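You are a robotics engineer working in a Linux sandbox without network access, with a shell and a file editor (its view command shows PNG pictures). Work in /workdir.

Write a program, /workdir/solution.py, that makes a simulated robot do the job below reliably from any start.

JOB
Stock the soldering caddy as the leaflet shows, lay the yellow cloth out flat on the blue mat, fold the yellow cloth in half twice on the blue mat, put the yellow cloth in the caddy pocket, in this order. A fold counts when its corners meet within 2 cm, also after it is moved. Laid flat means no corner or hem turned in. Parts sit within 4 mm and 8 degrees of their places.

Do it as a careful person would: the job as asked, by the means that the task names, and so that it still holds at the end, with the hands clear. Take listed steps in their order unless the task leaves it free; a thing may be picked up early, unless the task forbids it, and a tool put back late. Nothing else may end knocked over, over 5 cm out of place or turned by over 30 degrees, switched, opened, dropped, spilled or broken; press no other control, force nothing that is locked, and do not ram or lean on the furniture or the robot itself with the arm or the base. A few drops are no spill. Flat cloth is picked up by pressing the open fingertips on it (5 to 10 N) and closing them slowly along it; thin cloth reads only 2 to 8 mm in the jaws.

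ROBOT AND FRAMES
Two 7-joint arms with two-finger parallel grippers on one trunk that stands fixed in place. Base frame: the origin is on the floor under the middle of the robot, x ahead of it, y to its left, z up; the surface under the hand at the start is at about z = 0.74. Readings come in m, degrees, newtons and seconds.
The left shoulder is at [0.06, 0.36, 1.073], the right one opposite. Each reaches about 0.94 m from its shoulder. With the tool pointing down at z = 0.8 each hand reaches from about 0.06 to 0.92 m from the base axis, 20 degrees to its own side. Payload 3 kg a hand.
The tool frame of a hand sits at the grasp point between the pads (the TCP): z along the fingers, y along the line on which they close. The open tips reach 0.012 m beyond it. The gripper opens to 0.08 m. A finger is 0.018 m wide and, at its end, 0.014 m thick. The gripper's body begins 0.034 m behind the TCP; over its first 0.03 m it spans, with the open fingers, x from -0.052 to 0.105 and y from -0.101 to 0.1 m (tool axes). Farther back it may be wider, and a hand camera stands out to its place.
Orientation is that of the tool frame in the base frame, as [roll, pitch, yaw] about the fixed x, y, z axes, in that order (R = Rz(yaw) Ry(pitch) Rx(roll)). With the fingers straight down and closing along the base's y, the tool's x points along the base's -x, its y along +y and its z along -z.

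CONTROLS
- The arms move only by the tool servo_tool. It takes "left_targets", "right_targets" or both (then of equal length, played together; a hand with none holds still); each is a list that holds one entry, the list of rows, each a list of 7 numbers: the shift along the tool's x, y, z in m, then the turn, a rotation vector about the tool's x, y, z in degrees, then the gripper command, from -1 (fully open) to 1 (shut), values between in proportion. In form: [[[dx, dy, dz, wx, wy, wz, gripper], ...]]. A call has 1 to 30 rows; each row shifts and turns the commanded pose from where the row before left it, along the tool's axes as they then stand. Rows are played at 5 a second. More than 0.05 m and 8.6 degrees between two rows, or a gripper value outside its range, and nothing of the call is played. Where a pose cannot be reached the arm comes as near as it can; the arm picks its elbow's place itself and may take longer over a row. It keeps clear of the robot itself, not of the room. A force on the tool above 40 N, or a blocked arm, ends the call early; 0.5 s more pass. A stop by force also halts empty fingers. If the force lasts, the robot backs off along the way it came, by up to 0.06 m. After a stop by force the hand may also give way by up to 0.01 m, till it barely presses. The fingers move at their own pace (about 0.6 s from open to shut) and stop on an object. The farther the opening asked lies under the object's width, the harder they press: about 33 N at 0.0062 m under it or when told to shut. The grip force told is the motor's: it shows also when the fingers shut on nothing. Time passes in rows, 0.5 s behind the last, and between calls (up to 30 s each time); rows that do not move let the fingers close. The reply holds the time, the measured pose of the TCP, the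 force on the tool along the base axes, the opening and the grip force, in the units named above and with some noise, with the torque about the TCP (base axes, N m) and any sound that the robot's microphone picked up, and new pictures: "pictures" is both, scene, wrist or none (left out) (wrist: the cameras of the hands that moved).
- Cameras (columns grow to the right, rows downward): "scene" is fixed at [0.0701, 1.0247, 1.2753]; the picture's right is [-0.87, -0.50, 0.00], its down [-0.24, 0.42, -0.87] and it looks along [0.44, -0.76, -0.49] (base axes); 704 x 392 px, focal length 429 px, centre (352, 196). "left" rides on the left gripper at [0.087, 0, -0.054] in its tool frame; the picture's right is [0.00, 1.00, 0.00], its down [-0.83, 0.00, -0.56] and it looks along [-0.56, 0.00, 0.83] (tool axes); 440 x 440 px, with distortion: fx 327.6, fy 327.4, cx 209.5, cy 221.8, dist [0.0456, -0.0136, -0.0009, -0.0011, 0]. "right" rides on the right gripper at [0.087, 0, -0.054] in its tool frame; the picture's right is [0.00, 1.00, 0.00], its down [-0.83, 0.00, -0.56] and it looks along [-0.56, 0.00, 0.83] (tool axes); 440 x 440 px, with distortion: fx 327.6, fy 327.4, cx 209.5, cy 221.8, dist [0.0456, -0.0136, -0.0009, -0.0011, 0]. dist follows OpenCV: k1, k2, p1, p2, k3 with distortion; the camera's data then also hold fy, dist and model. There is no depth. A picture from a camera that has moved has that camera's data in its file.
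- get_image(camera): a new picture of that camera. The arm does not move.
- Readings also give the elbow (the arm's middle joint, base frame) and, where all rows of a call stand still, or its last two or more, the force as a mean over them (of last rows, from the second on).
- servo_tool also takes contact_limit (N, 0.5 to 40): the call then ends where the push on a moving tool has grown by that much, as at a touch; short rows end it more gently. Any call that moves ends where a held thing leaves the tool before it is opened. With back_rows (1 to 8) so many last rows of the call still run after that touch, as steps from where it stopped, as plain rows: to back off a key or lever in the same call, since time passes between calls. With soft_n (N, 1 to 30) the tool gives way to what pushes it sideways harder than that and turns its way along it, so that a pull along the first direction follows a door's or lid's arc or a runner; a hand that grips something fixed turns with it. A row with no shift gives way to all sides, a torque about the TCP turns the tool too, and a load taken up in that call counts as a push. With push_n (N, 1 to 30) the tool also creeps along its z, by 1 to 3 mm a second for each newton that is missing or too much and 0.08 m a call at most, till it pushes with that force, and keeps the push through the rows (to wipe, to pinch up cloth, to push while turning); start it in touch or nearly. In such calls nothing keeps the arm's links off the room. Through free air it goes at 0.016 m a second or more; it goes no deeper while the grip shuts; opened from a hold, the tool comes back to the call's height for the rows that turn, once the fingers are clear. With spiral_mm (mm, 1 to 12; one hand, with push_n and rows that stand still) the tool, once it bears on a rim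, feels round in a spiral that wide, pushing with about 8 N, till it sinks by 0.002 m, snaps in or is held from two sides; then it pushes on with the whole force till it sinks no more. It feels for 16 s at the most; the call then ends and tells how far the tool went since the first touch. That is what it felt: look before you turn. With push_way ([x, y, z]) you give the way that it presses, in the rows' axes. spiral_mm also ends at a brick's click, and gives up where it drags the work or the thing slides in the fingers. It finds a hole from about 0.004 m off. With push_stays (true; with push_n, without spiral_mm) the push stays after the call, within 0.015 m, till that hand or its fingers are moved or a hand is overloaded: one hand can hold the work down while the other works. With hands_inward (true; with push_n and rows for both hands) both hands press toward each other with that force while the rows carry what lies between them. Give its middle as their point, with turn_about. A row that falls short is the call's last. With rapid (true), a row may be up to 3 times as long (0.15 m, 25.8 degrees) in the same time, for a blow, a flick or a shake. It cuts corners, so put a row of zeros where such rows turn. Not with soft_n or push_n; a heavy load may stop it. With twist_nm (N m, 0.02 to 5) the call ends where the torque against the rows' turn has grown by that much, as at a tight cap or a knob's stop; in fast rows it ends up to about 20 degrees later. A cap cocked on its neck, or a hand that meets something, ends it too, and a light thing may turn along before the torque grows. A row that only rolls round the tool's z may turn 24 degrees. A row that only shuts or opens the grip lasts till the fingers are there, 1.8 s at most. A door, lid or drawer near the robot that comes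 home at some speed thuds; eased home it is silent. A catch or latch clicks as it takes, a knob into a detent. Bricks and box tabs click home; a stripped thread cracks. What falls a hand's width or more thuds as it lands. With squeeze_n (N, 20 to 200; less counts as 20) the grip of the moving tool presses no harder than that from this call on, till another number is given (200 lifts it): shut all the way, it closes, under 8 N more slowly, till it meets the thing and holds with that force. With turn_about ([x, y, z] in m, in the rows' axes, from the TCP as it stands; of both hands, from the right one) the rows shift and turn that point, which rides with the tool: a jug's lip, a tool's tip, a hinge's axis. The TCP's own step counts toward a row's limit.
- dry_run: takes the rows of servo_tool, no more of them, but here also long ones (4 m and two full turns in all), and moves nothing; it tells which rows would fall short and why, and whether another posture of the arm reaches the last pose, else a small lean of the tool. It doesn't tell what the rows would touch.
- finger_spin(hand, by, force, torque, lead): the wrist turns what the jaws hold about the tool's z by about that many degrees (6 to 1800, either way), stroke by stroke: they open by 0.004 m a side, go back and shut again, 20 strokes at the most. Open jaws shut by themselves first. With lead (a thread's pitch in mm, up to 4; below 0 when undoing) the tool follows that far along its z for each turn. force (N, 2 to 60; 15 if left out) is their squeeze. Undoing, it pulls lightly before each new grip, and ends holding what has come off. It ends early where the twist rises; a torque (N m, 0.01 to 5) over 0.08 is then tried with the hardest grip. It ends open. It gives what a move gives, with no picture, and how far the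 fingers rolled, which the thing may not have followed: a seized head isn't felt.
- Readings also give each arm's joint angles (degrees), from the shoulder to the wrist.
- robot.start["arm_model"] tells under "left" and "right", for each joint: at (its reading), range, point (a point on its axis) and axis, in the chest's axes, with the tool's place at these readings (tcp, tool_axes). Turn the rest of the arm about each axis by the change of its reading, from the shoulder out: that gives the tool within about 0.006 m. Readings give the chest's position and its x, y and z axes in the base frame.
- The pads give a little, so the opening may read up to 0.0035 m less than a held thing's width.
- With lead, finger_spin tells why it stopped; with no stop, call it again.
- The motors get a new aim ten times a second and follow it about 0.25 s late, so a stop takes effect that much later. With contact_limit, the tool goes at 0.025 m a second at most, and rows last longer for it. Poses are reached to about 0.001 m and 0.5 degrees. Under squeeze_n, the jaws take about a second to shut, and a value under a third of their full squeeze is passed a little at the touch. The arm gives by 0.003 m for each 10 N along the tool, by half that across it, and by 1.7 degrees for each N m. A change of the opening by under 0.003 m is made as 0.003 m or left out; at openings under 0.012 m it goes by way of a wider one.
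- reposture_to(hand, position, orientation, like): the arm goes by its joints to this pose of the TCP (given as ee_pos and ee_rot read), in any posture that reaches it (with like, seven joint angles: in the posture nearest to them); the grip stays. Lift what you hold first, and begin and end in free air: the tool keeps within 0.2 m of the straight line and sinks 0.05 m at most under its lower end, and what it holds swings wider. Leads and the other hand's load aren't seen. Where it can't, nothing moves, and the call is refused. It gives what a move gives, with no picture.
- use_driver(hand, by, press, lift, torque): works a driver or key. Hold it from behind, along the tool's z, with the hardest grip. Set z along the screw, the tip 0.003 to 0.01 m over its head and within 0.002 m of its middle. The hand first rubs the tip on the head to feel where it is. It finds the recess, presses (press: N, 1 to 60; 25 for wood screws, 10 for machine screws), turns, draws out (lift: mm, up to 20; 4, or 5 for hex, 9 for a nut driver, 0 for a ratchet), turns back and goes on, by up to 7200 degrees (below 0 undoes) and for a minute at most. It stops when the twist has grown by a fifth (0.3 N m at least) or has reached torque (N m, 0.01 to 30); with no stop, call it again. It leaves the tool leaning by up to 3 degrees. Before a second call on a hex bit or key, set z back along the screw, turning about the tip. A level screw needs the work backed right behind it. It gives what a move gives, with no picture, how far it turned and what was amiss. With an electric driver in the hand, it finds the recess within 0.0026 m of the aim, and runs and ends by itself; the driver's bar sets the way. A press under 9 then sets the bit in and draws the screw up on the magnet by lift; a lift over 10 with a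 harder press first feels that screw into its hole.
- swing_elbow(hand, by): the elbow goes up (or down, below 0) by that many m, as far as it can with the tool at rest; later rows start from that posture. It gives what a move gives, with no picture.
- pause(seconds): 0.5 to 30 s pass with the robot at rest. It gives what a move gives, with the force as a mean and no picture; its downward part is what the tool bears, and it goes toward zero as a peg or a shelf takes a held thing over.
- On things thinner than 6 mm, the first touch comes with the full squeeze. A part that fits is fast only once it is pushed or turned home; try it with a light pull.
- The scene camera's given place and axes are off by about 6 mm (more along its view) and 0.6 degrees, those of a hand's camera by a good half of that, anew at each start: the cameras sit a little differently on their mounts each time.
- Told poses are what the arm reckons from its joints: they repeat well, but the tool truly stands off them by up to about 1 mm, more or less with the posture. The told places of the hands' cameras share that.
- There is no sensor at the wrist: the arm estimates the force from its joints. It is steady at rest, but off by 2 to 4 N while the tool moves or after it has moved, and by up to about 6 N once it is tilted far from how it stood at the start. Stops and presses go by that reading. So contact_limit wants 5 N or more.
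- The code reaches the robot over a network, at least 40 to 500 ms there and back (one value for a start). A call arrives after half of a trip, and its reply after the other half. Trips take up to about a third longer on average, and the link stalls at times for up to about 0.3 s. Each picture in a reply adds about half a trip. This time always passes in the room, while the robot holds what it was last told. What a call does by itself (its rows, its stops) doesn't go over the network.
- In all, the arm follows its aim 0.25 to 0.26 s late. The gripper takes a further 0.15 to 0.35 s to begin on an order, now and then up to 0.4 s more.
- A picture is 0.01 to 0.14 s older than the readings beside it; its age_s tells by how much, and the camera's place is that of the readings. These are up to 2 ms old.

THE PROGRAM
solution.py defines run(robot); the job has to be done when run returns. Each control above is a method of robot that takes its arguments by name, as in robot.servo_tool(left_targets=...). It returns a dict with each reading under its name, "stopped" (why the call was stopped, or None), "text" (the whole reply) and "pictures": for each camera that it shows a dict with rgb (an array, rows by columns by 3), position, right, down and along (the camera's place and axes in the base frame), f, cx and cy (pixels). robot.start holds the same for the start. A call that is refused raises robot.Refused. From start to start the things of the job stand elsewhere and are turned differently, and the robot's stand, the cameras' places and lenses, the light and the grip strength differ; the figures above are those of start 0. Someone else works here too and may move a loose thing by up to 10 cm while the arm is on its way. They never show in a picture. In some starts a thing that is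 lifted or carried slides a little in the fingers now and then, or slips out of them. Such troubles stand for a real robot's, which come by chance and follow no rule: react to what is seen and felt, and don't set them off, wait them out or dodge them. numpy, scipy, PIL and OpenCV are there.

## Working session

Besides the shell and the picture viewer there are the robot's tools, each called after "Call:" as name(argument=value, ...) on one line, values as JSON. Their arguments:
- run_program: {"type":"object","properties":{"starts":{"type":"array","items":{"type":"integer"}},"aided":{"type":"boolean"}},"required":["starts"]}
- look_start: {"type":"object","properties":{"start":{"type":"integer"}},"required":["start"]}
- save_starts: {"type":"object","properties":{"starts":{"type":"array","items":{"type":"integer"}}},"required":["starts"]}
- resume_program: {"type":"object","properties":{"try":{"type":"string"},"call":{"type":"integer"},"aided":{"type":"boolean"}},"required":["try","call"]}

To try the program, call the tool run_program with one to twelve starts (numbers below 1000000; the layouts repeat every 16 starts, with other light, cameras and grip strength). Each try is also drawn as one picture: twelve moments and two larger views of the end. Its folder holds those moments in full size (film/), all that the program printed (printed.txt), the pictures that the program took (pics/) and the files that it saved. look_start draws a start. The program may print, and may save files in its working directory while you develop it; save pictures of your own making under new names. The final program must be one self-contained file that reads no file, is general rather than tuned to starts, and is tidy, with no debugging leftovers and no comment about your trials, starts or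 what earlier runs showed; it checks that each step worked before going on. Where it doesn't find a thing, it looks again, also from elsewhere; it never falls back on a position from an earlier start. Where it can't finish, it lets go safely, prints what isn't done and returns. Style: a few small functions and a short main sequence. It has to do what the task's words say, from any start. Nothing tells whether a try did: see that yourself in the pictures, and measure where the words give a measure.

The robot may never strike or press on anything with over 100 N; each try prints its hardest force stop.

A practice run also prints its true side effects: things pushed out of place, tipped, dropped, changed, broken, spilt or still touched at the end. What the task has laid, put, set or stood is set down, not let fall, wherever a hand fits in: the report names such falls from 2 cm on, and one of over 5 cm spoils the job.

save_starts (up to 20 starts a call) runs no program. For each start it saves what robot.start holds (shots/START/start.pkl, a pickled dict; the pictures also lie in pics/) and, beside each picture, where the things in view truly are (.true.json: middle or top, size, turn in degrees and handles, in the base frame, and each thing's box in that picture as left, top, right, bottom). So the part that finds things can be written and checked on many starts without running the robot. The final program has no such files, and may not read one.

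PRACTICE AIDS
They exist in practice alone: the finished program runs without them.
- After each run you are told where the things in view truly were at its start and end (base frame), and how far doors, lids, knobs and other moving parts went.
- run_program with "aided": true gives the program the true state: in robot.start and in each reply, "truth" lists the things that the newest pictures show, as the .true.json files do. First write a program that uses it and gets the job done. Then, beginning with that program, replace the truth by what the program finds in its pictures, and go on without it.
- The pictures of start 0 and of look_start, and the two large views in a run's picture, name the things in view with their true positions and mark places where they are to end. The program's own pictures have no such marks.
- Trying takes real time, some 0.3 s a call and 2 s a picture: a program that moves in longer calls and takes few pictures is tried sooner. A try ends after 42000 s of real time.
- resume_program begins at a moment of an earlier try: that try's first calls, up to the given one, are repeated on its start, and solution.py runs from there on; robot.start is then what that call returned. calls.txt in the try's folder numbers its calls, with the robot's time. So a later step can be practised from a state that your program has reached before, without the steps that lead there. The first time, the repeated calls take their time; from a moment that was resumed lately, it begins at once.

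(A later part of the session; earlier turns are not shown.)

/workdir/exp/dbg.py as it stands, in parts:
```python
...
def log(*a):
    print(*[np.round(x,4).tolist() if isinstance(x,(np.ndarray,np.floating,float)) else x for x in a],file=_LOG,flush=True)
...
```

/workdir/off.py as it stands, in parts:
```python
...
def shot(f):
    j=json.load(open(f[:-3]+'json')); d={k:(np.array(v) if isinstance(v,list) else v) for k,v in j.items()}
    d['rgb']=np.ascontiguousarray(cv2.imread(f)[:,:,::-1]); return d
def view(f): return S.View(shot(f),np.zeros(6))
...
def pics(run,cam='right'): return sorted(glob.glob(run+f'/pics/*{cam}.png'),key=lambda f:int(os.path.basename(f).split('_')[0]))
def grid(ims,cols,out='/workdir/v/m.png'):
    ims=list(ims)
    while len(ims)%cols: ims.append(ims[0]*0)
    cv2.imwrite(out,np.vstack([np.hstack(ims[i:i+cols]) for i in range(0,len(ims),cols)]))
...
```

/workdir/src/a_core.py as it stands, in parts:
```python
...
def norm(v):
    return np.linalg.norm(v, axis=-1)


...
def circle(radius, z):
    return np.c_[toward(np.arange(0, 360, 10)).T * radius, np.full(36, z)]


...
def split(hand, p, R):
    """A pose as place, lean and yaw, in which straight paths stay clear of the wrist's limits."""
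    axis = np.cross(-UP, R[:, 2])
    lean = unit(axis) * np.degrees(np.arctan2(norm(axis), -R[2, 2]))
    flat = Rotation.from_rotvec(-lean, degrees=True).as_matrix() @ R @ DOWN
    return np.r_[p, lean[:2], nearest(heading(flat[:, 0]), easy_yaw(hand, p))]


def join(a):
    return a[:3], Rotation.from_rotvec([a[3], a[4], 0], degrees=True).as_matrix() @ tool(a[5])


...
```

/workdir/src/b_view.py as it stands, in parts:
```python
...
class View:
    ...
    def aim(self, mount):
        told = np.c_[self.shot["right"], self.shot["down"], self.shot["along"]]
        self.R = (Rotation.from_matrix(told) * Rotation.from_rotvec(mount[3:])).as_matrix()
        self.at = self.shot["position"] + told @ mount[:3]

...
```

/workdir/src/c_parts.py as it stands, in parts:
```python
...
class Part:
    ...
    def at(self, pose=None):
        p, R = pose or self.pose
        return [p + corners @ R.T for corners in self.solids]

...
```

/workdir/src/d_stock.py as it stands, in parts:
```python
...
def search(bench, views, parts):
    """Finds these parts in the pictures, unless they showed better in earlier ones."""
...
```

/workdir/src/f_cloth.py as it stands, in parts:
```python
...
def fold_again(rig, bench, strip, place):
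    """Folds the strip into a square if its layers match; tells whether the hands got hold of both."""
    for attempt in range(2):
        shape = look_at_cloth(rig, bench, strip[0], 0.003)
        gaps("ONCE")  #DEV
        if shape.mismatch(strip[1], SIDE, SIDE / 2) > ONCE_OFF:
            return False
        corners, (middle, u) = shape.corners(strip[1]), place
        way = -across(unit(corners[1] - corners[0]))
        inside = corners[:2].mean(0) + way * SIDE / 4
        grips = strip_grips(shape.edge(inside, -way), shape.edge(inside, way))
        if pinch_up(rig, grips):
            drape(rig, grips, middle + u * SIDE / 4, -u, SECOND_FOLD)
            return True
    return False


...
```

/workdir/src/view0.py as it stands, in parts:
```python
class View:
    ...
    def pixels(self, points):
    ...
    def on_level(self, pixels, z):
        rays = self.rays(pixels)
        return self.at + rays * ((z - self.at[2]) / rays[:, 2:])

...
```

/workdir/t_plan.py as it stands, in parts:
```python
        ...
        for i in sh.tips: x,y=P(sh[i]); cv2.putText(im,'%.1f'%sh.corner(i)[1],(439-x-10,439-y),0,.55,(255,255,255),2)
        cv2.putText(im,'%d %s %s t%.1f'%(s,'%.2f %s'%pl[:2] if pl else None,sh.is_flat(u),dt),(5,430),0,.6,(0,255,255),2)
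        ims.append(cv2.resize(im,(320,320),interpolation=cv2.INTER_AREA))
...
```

```bash
cd /workdir && cat t_seq.py; cat t_ear.py; cat t_dsv.py; ls runs/049_start755/pics | head -30; ls runs/049_start755/pics | wc -l; grep -n "close\|gate\|state" runs/049_start755/log.txt | cut -c1-200 | head -40
```

```text
# rectified wide pictures at each 'state' with true corners and planned grips. t_seq.py RUN size ncols starts...
from off import *
import re
Z,N=int(sys.argv[2]),int(sys.argv[3]); rows=[]
for s in sys.argv[4:]:
    s,_,k=s.partition(':'); k=int(k or 0); run='runs/%s_start%s'%(sys.argv[1],s); b=np.array(start_truth(int(s))['caddy board']['centre'][:2])-[.185,.25]
    T=open(run+'/log.txt').read(); st=T.split('\nstate')[1:]
    mount=np.array(eval(re.search(r'SETUP \d+ (.*)',T)[1])[2])
    fs=[f for f in pics(run)[1:] if (v:=view(f)).R[2,2]<-.85 and abs(v.at[2]-1.21)<.008 and abs(v.at[1]-b[1]+.2)<.02 and abs(v.at[0]-b[0]-.075)<.02]
    ims=[]
    for l,f in list(zip(st,fs))[1+k:1+k+N]:
        c=np.array(eval(l[:l.index(' open')])); v=view(f); v.aim(mount); m=b+[.23,-.21]; h=.23
        gx,gy=np.meshgrid(np.linspace(h,-h,Z),np.linspace(h,-h,Z),indexing='ij'); P=np.stack([gx+m[0],gy+m[1],gx*0+.744],-1)
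        q=v.pixels(P).astype(np.float32); im=cv2.remap(v.shot['rgb'][:,:,::-1],q[...,0],q[...,1],cv2.INTER_AREA).astype(float)
        y=im[...,2]>im[...,0]*1.5; im[y]*=(np.clip(1+(im[y][:,2]/np.median(im[y][:,2])-1)*1.5,.2,1.6)*190/np.median(im[y][:,2]))[:,None]; im=np.uint8(np.clip(im,0,255))
        px=lambda w:(int((m[1]+h-w[1])/2/h*Z),int((m[0]+h-w[0])/2/h*Z))
        for p in c: cv2.circle(im,px(v.on_level(v.pixels(p),.744)[0]),2,(0,0,255),-1)
        g=re.search(r'  plan \S+ \w+ (\[\[.*\]\])',l); w=re.search(r'  sweep \w+ (\[.*\])',l)
        for p in (eval(g[1]) if g else [eval(w[1])] if w else []): cv2.circle(im,px(p),5,(255,255,255),1)
        cv2.putText(im,s+' '+os.path.basename(f)[:3],(2,10),0,.35,(255,255,255),1); ims.append(im)
    rows+=ims+[ims[0]*0]*(N-len(ims))
grid(rows,N)
# near strips of nearly flat cloths with true corners
from off import *
import re,ast
ims=[]
for run in sorted(glob.glob('runs/'+sys.argv[1]+'*')):
    s=int(run.split('start')[1]); b=np.array(start_truth(s)['caddy board']['centre'][:2])-[.185,.25]
    L=open(run+'/log.txt').read().split('\n'); st=[(l,L[i+1]+L[i+2]) for i,l in enumerate(L) if l.startswith('state')]
    fs=[f for f in pics(run)[1:] if (v:=view(f)).at[2]>1.15 and v.R[2,2]<-.85 and abs(v.at[1]-b[1]+.2)<.04]
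    if len(fs)!=len(st): continue
    for (l,nx),f in zip(st,fs):
        c=np.array(ast.literal_eval(l[6:l.index(']]')+2])); o=float(l.split('open ')[1].split()[0])
        if o<.9: continue
        n=c[np.argsort(c[:,0])[:2]]; n=n[np.argsort(-n[:,1])]; m=n[:,:2].mean(0); l2=S.unit((n[0]-n[1])[:2]); u=-S.across(l2); v=view(f)
        a,bb=np.meshgrid(np.linspace(.08,-.03,145),np.linspace(.18,-.18,470),indexing='ij'); P=np.concatenate([m+a[...,None]*u+bb[...,None]*l2,a[...,None]*0+.743],-1)
        q=v.pixels(P).astype(np.float32); im=cv2.remap(v.shot['rgb'][:,:,::-1],q[...,0],q[...,1],cv2.INTER_CUBIC)
        for p in n:
            w=v.on_level(v.pixels(p),.743)[0][:2]-m; cv2.circle(im,(int((.18-w@l2)/.36*470),int((.08-w@u)/.11*145)),2,(0,0,255),-1)
        cv2.putText(im,f'{s}:{os.path.basename(f)[:3]} {o} w{S.norm(n[0]-n[1]):.3f} z{((n[:,2]-.74)*1000).round()} {"FLAT" if "FLAT" in nx else ""}',(70,12),0,.42,(0,0,0),1); ims.append(im)
grid(ims[:27],3)
# rectified, stretched crops about the meeting corners with the true corners marked. t_dsv.py TAG runprefix
import sys,pickle,json,cv2,numpy as np
import solution as S
def view(d):
    j=json.load(open(d['pic']+'.json')); j['rgb']=cv2.imread(d['pic']+'.png')[...,::-1]
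    for k in('position','right','down','along'): j[k]=np.array(j[k])
    return S.View(j,np.array(d['mount'][2]))
if __name__=='__main__':
    ims=[]
    for d in pickle.load(open('ds.pkl','rb')):
        if d['tag']==sys.argv[1] and d['run'].startswith(sys.argv[2]):
            v=view(d); m=d['c'].mean(0); z=.759 if d['tag']=='POCKET' else .745; n=280; h=.085; m=m-[.045,.045,0]
            g=np.linspace(h,-h,n); P=np.stack(np.broadcast_arrays(m[0]+g[:,None],m[1]+g[None],z),-1)
            im=S.sample(v.rgb,v.pixels(P)); y=S.sample(S.yellow(v),v.pixels(P))>.5; l=im[...,:2].sum(-1); lo,hi=np.percentile(l[y],[1,99.5])
            o=np.where(y,np.clip((l-lo)/(hi-lo),0,1)*225+30,0); o=cv2.cvtColor(np.uint8(o),cv2.COLOR_GRAY2BGR)
            for c in d['c']:
                q=v.on_level(v.pixels(c[None]),z)[0]; k=(c[2]>=d['c'][:,2].max()) 
                cv2.circle(o,(int((m[1]+h-q[1])/2/h*n),int((m[0]+h-q[0])/2/h*n)),2,(0,0,255) if k else (0,255,0),-1)
            cv2.putText(o,d['run'],(3,n-5),0,.45,(0,0,255),1); ims.append(o)
    while len(ims)%5: ims.append(ims[0]*0)
    cv2.imwrite('v/m.png',np.vstack([np.hstack(ims[i:i+5]) for i in range(0,len(ims),5)]))
000_left.json
000_left.png
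000_right.json
000_right.png
000_scene.json
000_scene.png
006_left.json
006_left.png
008_left.json
008_left.png
011_left.json
011_left.png
014_left.json
014_left.png
017_left.json
017_left.png
020_left.json
020_left.png
024_left.json
024_left.png
031_right.json
031_right.png
034_right.json
034_right.png
036_right.json
036_right.png
046_right.json
046_right.png
052_right.json
052_right.png
162
22:state [[0.544, -0.235, 0.741], [0.485, -0.3, 0.741], [0.408, -0.291, 0.741], [0.458, -0.149, 0.76]] open 0.22 top 0.817 
26:state [[0.544, -0.235, 0.741], [0.485, -0.3, 0.741], [0.408, -0.291, 0.741], [0.458, -0.149, 0.76]] open 0.22 top 0.817 
32:state [[0.593, -0.473, 0.741], [0.504, -0.349, 0.741], [0.58, -0.254, 0.741], [0.649, -0.212, 0.741]] open 0.36 top 0.792 
41:state [[0.43, -0.441, 0.741], [0.456, -0.384, 0.751], [0.49, -0.15, 0.741], [0.481, -0.175, 0.754]] open 0.34 top 0.774 
49:state [[0.374, -0.464, 0.741], [0.548, -0.357, 0.748], [0.335, -0.166, 0.75], [0.328, -0.209, 0.743]] open 0.49 top 0.773 
56:state [[0.68, -0.398, 0.748], [0.402, -0.458, 0.751], [0.329, -0.187, 0.751], [0.612, -0.119, 0.741]] open 0.97 top 0.754 
59:close [[0.68, -0.398, 0.748], [0.402, -0.458, 0.751], [0.329, -0.187, 0.751], [0.612, -0.119, 0.741]] open 0.97 top 0.754 
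63:close [[0.67, -0.408, 0.745], [0.395, -0.466, 0.747], [0.325, -0.191, 0.749], [0.608, -0.13, 0.741]] open 0.98 top 0.753 
66:close [[0.668, -0.411, 0.745], [0.393, -0.467, 0.748], [0.323, -0.194, 0.749], [0.607, -0.133, 0.741]] open 0.98 top 0.754 
74:close [[0.668, -0.411, 0.745], [0.393, -0.468, 0.748], [0.323, -0.194, 0.749], [0.607, -0.133, 0.741]] open 0.98 top 0.754 
79:  gate 0.0177 0.0136 0.007 0.0105
88:state [[0.411, -0.46, 0.741], [0.685, -0.375, 0.741], [0.615, -0.097, 0.741], [0.336, -0.18, 0.753]] open 0.99 top 0.753 
90:close [[0.411, -0.46, 0.741], [0.685, -0.375, 0.741], [0.615, -0.097, 0.741], [0.336, -0.18, 0.753]] open 0.99 top 0.753 
93:close [[0.415, -0.462, 0.741], [0.683, -0.375, 0.741], [0.616, -0.099, 0.742], [0.339, -0.179, 0.753]] open 1.0 top 0.753 
96:close [[0.441, -0.476, 0.741], [0.694, -0.38, 0.741], [0.64, -0.114, 0.745], [0.364, -0.193, 0.753]] open 0.99 top 0.753 
103:close [[0.445, -0.479, 0.741], [0.706, -0.379, 0.741], [0.638, -0.112, 0.742], [0.359, -0.196, 0.751]] open 1.0 top 0.751 
109:close [[0.445, -0.479, 0.741], [0.705, -0.379, 0.741], [0.634, -0.109, 0.741], [0.353, -0.199, 0.749]] open 1.0 top 0.749 
112:  gate 0.0171 0.0117 0.007 0.0115
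122:state [[0.703, -0.383, 0.744], [0.472, -0.374, 0.742], [0.338, -0.191, 0.752], [0.592, -0.126, 0.741]] open 0.93 top 0.756 
130:state [[0.413, -0.454, 0.749], [0.667, -0.348, 0.741], [0.591, -0.081, 0.741], [0.324, -0.183, 0.758]] open 0.99 top 0.758 
132:close [[0.413, -0.454, 0.749], [0.667, -0.348, 0.741], [0.591, -0.081, 0.741], [0.324, -0.183, 0.758]] open 0.99 top 0.758 
135:close [[0.424, -0.458, 0.747], [0.668, -0.348, 0.741], [0.598, -0.089, 0.743], [0.335, -0.184, 0.759]] open 0.99 top 0.759 
138:close [[0.433, -0.463, 0.747], [0.677, -0.353, 0.741], [0.608, -0.094, 0.744], [0.344, -0.189, 0.759]] open 0.99 top 0.759 
147:close [[0.433, -0.463, 0.747], [0.677, -0.353, 0.741], [0.605, -0.094, 0.742], [0.335, -0.19, 0.751]] open 0.99 top 0.753 
152:  gate 0.02 0.0129 0.0085 0.0125
161:state [[0.638, -0.447, 0.745], [0.375, -0.476, 0.751], [0.527, -0.388, 0.741], [0.634, -0.352, 0.745]] open 0.49 top 0.779 
166:state [[0.592, -0.298, 0.741], [0.525, -0.155, 0.752], [0.618, -0.237, 0.761], [0.618, -0.465, 0.741]] open 0.45 top 0.781 
174:state [[0.587, -0.304, 0.744], [0.39, -0.154, 0.75], [0.462, -0.226, 0.762], [0.392, -0.477, 0.757]] open 0.61 top 0.772 
183:state [[0.413, -0.447, 0.752], [0.458, -0.267, 0.756], [0.653, -0.156, 0.76], [0.693, -0.37, 0.741]] open 0.75 top 0.775 
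192:state [[0.412, -0.462, 0.744], [0.387, -0.272, 0.765], [0.449, -0.103, 0.741], [0.585, -0.267, 0.741]] open 0.6 top 0.778 
200:state [[0.686, -0.395, 0.743], [0.604, -0.188, 0.757], [0.345, -0.229, 0.741], [0.421, -0.441, 0.752]] open 0.83 top 0.767 
211:state [[0.401, -0.443, 0.754], [0.389, -0.19, 0.742], [0.623, -0.127, 0.765], [0.664, -0.379, 0.741]] open 0.91 top 0.765 
213:close [[0.401, -0.443, 0.754], [0.389, -0.19, 0.742], [0.623, -0.127, 0.765], [0.664, -0.379, 0.741]] open 0.91 top 0.765 
217:close [[0.401, -0.443, 0.754], [0.358, -0.178, 0.764], [0.623, -0.126, 0.765], [0.665, -0.38, 0.741]] open 0.93 top 0.765 
221:close [[0.408, -0.446, 0.754], [0.359, -0.179, 0.764], [0.624, -0.126, 0.765], [0.672, -0.386, 0.741]] open 0.94 top 0.765 
227:close [[0.397, -0.45, 0.744], [0.348, -0.171, 0.762], [0.623, -0.122, 0.764], [0.67, -0.385, 0.741]] open 0.96 top 0.764 
231:close [[0.397, -0.45, 0.744], [0.356, -0.171, 0.753], [0.623, -0.122, 0.764], [0.67, -0.385, 0.741]] open 0.96 top 0.764 
234:  gate 0.0144 0.0156 0.018 0.0135
242:state [[0.674, -0.444, 0.741], [0.619, -0.158, 0.75], [0.36, -0.196, 0.741], [0.394, -0.444, 0.757]] open 0.93 top 0.76 
244:close [[0.674, -0.444, 0.741], [0.619, -0.158, 0.75], [0.36, -0.196, 0.741], [0.394, -0.444, 0.757]] open 0.93 top 0.76 
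```

```bash
cd /workdir && cat off.py | head -60; cat runs/049_start755/pics/052_right.json; sed -n 56,112p runs/049_start755/log.txt | cut -c1-220
```

```text
# offline helpers: load solution.py as a module, load saved pictures as shots
import json,glob,os,cv2,numpy as np,importlib.util,sys
os.makedirs('/tmp/off',exist_ok=True); _c=os.getcwd(); os.chdir('/tmp/off')
spec=importlib.util.spec_from_file_location('S','/workdir/solution.py'); S=importlib.util.module_from_spec(spec); spec.loader.exec_module(S); os.chdir(_c)
def shot(f):
    j=json.load(open(f[:-3]+'json')); d={k:(np.array(v) if isinstance(v,list) else v) for k,v in j.items()}
    d['rgb']=np.ascontiguousarray(cv2.imread(f)[:,:,::-1]); return d
def view(f): return S.View(shot(f),np.zeros(6))
def start_truth(s):
    T={}
    for f in glob.glob(f'/workdir/shots/{s%16}/pics/*.true.json'):
        d=json.load(open(f)); d=d if isinstance(d,list) else d.get('things',d)
        for t in d: T[t['name']]=t
    return T
def pics(run,cam='right'): return sorted(glob.glob(run+f'/pics/*{cam}.png'),key=lambda f:int(os.path.basename(f).split('_')[0]))
def grid(ims,cols,out='/workdir/v/m.png'):
    ims=list(ims)
    while len(ims)%cols: ims.append(ims[0]*0)
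    cv2.imwrite(out,np.vstack([np.hstack(ims[i:i+cols]) for i in range(0,len(ims),cols)]))
def wview(f,opening=.08,mount=np.zeros(6)):
    s=shot(f); C=np.c_[s['right'],s['down'],s['along']]; T=np.array([[0,1,0],[-.829,0,-.559],[-.559,0,.829]]).T
    R=S.Rotation.from_matrix(C@T.T).as_matrix(); p=s['position']-R@S.LENS
    v=S.View(s,mount,p+S.fingers(opening)@R.T); v.tool=(p,R); return v
def draw(v,solids,im=None,k=2,col=(0,255,255)):
    if im is None: im=cv2.resize(v.shot['rgb'][:,:,::-1],None,fx=k,fy=k,interpolation=cv2.INTER_CUBIC)
    for c in solids: cv2.polylines(im,[cv2.convexHull(np.int32(((v.pixels(c)+.5)*k-.5)*16))],True,col,1,cv2.LINE_AA,shift=4)
    return im
{"position": [0.3767, -0.2811, 1.2097], "right": [-0.0052, 1.0, -0.0062], "down": [0.9131, 0.0073, 0.4076], "along": [0.4077, -0.0035, -0.9132], "f": 327.6, "cx": 209.5, "cy": 221.8, "fy": 327.4, "dist": [0.0456, -0.0136, -0.0009, -0.0011, 0], "model": "radial", "age_s": 0.039}state [[0.68, -0.398, 0.748], [0.402, -0.458, 0.751], [0.329, -0.187, 0.751], [0.612, -0.119, 0.741]] open 0.97 top 0.754 
  flat? 0.972 [0.2945, 0.2892] [0.001, 0.006, 0.002, 0.008] 0.0091
  unwind right [-15.0, 13.5, 28.4, 107.6, -8.7, 88.5, -3.2] [14.8, 12.2, -3.7, 107.5, -3.3, 88.3, -8.0]
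close [[0.68, -0.398, 0.748], [0.402, -0.458, 0.751], [0.329, -0.187, 0.751], [0.612, -0.119, 0.741]] open 0.97 top 0.754 
  flat? 0.981 [0.296, 0.2898] [0.001, 0.006, 0.002, 0.008] 0.0093
  wipe right [0.3933, -0.4656] 0.0562 0.0139
  SHORT 275.5 {'right': [0.003, -0.0, -0.002, -0.076, -0.307, 0.213]}
close [[0.67, -0.408, 0.745], [0.395, -0.466, 0.747], [0.325, -0.191, 0.749], [0.608, -0.13, 0.741]] open 0.98 top 0.753 
  flat? 0.988 [0.2944, 0.2949] [0.0, 0.005, 0.003, 0.017] 0.0102
  wipe right [0.383, -0.4797] 0.0737 0.0139
close [[0.668, -0.411, 0.745], [0.393, -0.467, 0.748], [0.323, -0.194, 0.749], [0.607, -0.133, 0.741]] open 0.98 top 0.754 
  flat? 0.987 [0.2942, 0.2945] [0.001, 0.005, 0.003, 0.018] 0.0096
  flat? 0.987 [0.2942, 0.2945] [0.001, 0.005, 0.003, 0.018] 0.0096
  SHORT 305.0 {'right': [0.001, -0.002, -0.003, 0.399, 0.102, 0.3]}
  unwind right [-8.5, -17.2, -29.0, 130.7, -9.2, 64.6, -32.2] [-41.3, -14.9, 1.4, 130.8, 0.4, 64.0, -40.0]
HEIGHTS 2 [7, 0, 4, 8] true [9, 1, 5, 8] t 320.5
lip grip 1 t 329.9 real 888 | r [0.3921, -0.4667, 0.7584] F [-1.3, 0.2, -0.9] w 0.0
  unwind right [-24.5, 11.7, 37.3, 111.2, -9.9, 87.4, -3.2] [14.4, 9.7, -3.9, 111.0, -3.9, 87.0, -8.5]
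close [[0.668, -0.411, 0.745], [0.393, -0.468, 0.748], [0.323, -0.194, 0.749], [0.607, -0.133, 0.741]] open 0.98 top 0.754 
  unwind right [-7.8, -17.1, -29.5, 130.5, -9.2, 64.7, -32.4] [-40.6, -14.9, 0.7, 130.7, 0.3, 64.0, -40.2]
  SHORT 359.6 {'left': [0.003, -0.002, -0.001, 0.0, -0.0, -0.4]}
HEIGHTS 4 [7, 0, 4, 7] true [9, 1, 5, 8] t 364.5
  flat? 0.987 [0.2943, 0.2946] [0.001, 0.005, 0.004, 0.018] 0.0099
  gate 0.0177 0.0136 0.007 0.0105
  ridge margins [0.186, 0.01, 0.282, 0.079, 0.0]
  flat? 0.987 [0.2943, 0.2946] [0.001, 0.005, 0.004, 0.018] 0.0099
  plan 4.799 left [[0.6096, -0.1407], [0.6665, -0.4026]] 0.13
pinched Pinch 1 stretch [0.26 0.11] t 379.7 real 964 | l [0.5733, -0.1514, 0.7537] F [0.0, -0.2, 5.8] w 0.0029 | r [0.6314, -0.4057, 0.7538] F [0.2, -1.1, 6.1] w 0.0022
tightened 0.261 to 0.279 t 385.7 real 995 | l [0.5714, -0.1278, 1.0417] F [1.0, -3.3, -0.9] w 0.0029 | r [0.6345, -0.3998, 1.0418] F [-1.8, 2.7, -1.0] w 0.0022
  laid flipped True
  SHORT 403.4 {'left': [-0.002, 0.002, -0.002, -0.396, -0.113, -0.0]}
  unwind right [-20.0, -24.8, 25.9, 129.0, 11.3, 84.0, 1.1] [15.9, -22.2, -4.8, 129.5, 0.4, 82.6, 11.8]
state [[0.411, -0.46, 0.741], [0.685, -0.375, 0.741], [0.615, -0.097, 0.741], [0.336, -0.18, 0.753]] open 0.99 top 0.753 
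  flat? 0.992 [0.2924, 0.2964] [0.003, 0.003, 0.012, 0.003] 0.01
close [[0.411, -0.46, 0.741], [0.685, -0.375, 0.741], [0.615, -0.097, 0.741], [0.336, -0.18, 0.753]] open 0.99 top 0.753 
  flat? 0.999 [0.2941, 0.2968] [0.001, 0.003, 0.012, 0.004] 0.0103
  wipe right [0.6939, -0.3809] 0.0633 0.0143
close [[0.415, -0.462, 0.741], [0.683, -0.375, 0.741], [0.616, -0.099, 0.742], [0.339, -0.179, 0.753]] open 1.0 top 0.753 
  flat? 1.009 [0.2948, 0.2975] [0.001, 0.003, 0.013, 0.003] 0.007
  wipe right [0.7026, -0.3845] 0.0655 0.0143
close [[0.441, -0.476, 0.741], [0.694, -0.38, 0.741], [0.64, -0.114, 0.745], [0.364, -0.193, 0.753]] open 0.99 top 0.753 
  flat? 1.003 [0.2944, 0.297] [0.001, 0.0, 0.02, 0.003] 0.0107
  flat? 1.003 [0.2944, 0.297] [0.001, 0.0, 0.02, 0.003] 0.0107
  unwind right [-4.5, -17.7, -32.6, 130.4, -10.5, 65.1, -31.3] [-40.5, -14.8, 0.7, 130.5, 0.1, 64.4, -39.9]
HEIGHTS 6 [10, 4, 9, 2] true [13, 5, 1, 1] t 464.8
lip grip 1 t 478.4 real 1160 | r [0.7105, -0.389, 0.7574] F [-0.7, 0.7, -0.8] w 0.0022
lip grip 1 t 501.4 real 1209 | l [0.3757, -0.2019, 0.7578] F [1.0, 0.5, -1.9] w 0.0019
close [[0.445, -0.479, 0.741], [0.706, -0.379, 0.741], [0.638, -0.112, 0.742], [0.359, -0.196, 0.751]] open 1.0 top 0.751 
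  SHORT 525.5 {'left': [0.003, 0.002, 0.002, -0.062, -0.13, 0.469]}
  SHORT 531.3 {'left': [-0.001, -0.001, 0.003, 0.236, -0.211, -0.2]}
HEIGHTS 8 [9, 2, 6, 2] true [11, 2, 1, 1] t 537.1
  SHORT 546.0 {'left': [0.004, 0.0, 0.001, 0.029, -0.411, 0.3]}
lip grip 1 t 553.1 real 1283 | l [0.3716, -0.2044, 0.7586] F [-0.7, 0.1, 0.2] w 0.0019
close [[0.445, -0.479, 0.741], [0.705, -0.379, 0.741], [0.634, -0.109, 0.741], [0.353, -0.199, 0.749]] open 1.0 top 0.749 
HEIGHTS 10 [7, 0, 5, 2] true [9, 1, 1, 1] t 587.2
  flat? 1.01 [0.2955, 0.2978] [0.001, 0.003, 0.017, 0.003] 0.0098
  gate 0.0171 0.0117 0.007 0.0115
```

```bash
cd /workdir && cat > t_cl.py <<'E'
# t_cl.py RUN size ncols start[:skip[:n]]... : rectified 'close' pictures of the nearly flat cloth, with true corners
from off import *
import re
def closes(R,s):
    run='runs/%s_start%s'%(R,s); T=open(run+'/log.txt').read(); mount=np.array(eval(re.search(r'SETUP \d+ (.*)',T)[1])[2])
    L=T.split('\n'); st=[(i,l) for i,l in enumerate(L) if l.startswith('close')]
    fs=[f for f in pics(run)[1:] if abs((v:=view(f)).at[2]-1.11)<.004 and v.R[2,2]<-.8]
    if len(fs)!=len(st): print('mismatch',s,len(fs),len(st))
    for (i,l),f in zip(st,fs):
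        v=view(f); v.aim(mount); nxt=[x.split()[0] for x in L[i+1:i+6] if x.split() and x.split()[0] in('wipe','HEIGHTS','gate','ONCE','TWICE','POCKET')]
        yield f,v,np.array(eval(l[6:l.index(' open')])),float(l.split('open ')[1].split()[0]),nxt[:1]
def rect(v,c,Z,h=.19,gain=2.5):
    m=c[:,:2].mean(0); gx,gy=np.meshgrid(np.linspace(h,-h,Z),np.linspace(h,-h,Z),indexing='ij'); P=np.stack([gx+m[0],gy+m[1],gx*0+.742],-1)
    q=v.pixels(P).astype(np.float32); im=cv2.remap(v.shot['rgb'][:,:,::-1],q[...,0],q[...,1],cv2.INTER_AREA).astype(float)
    y=im[...,2]>im[...,0]*1.5; im[y]*=(np.clip(1+(im[y][:,2]/np.median(im[y][:,2])-1)*gain,.2,1.6)*190/np.median(im[y][:,2]))[:,None]; im=np.uint8(np.clip(im,0,255))
    px=lambda w:(int((m[1]+h-w[1])/2/h*Z),int((m[0]+h-w[0])/2/h*Z))
    for p in c:
        q=px(v.on_level(v.pixels(p),.742)[0]); cv2.circle(im,q,2,(0,0,255),-1); cv2.putText(im,'%.0f'%((p[2]-.74)*1000),(q[0]-6,q[1]+(-5 if q[1]<Z/2 else 13)),0,.35,(255,255,255),1)
    return im
if __name__=='__main__':
    Z,N=int(sys.argv[2]),int(sys.argv[3]); ims=[]
    for a in sys.argv[4:]:
        a=[int(x) for x in a.split(':')]+[0,99][a.count(':'):]
        for f,v,c,o,nxt in [x for x in closes(sys.argv[1],a[0]) if x[3]>.8][a[1]:a[1]+a[2]]:
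            im=rect(v,c,Z); cv2.putText(im,'%d %s %s'%(a[0],os.path.basename(f)[:3],''.join(nxt)),(Z//4,Z//2-10),0,.4,(0,0,0),1)
            cv2.putText(im,' '.join('%.0f'%x for x in 1000*S.norm(c-np.roll(c,1,0))),(Z//4,Z//2+6),0,.4,(0,0,0),1); ims.append(im)
    grid(ims,N)
E
python3 t_cl.py 049 300 5 755:0:20
```

```text
(no output)
```

View /workdir/v/m.png

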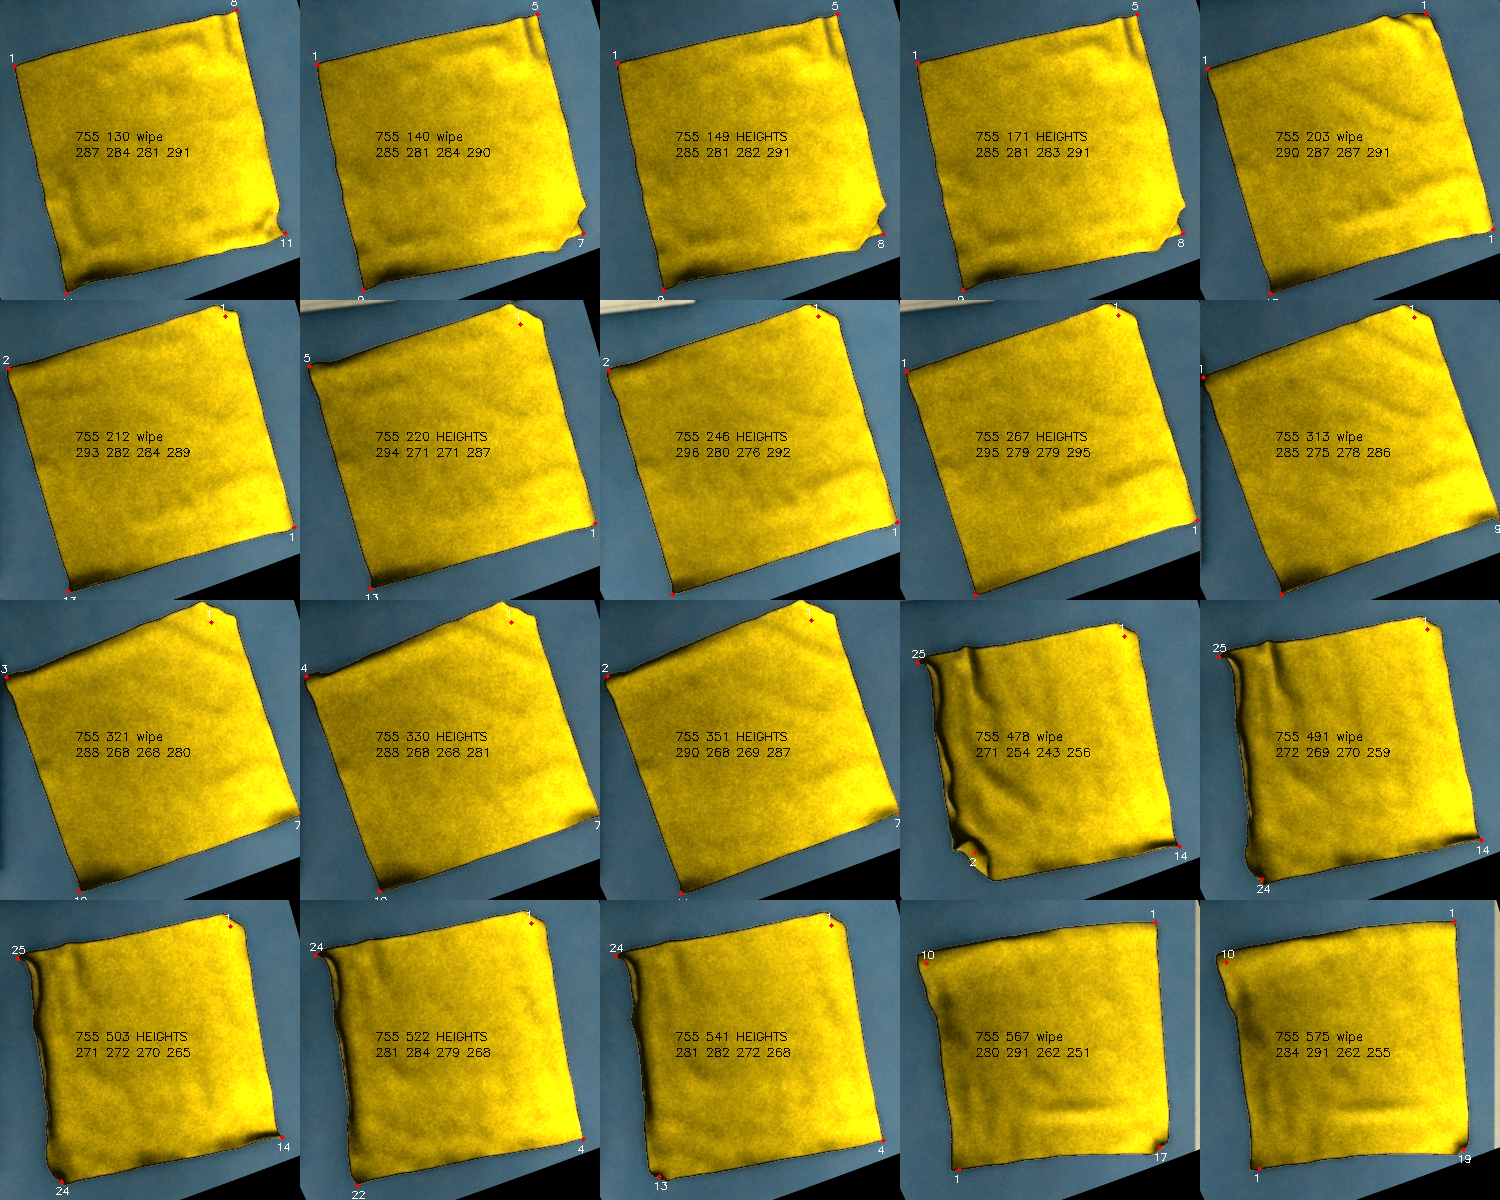

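```bash
cd /workdir && python3 t_cl.py 049 250 6 757:0:24 763:0:12
```

```text
mismatch 763 28 26
```

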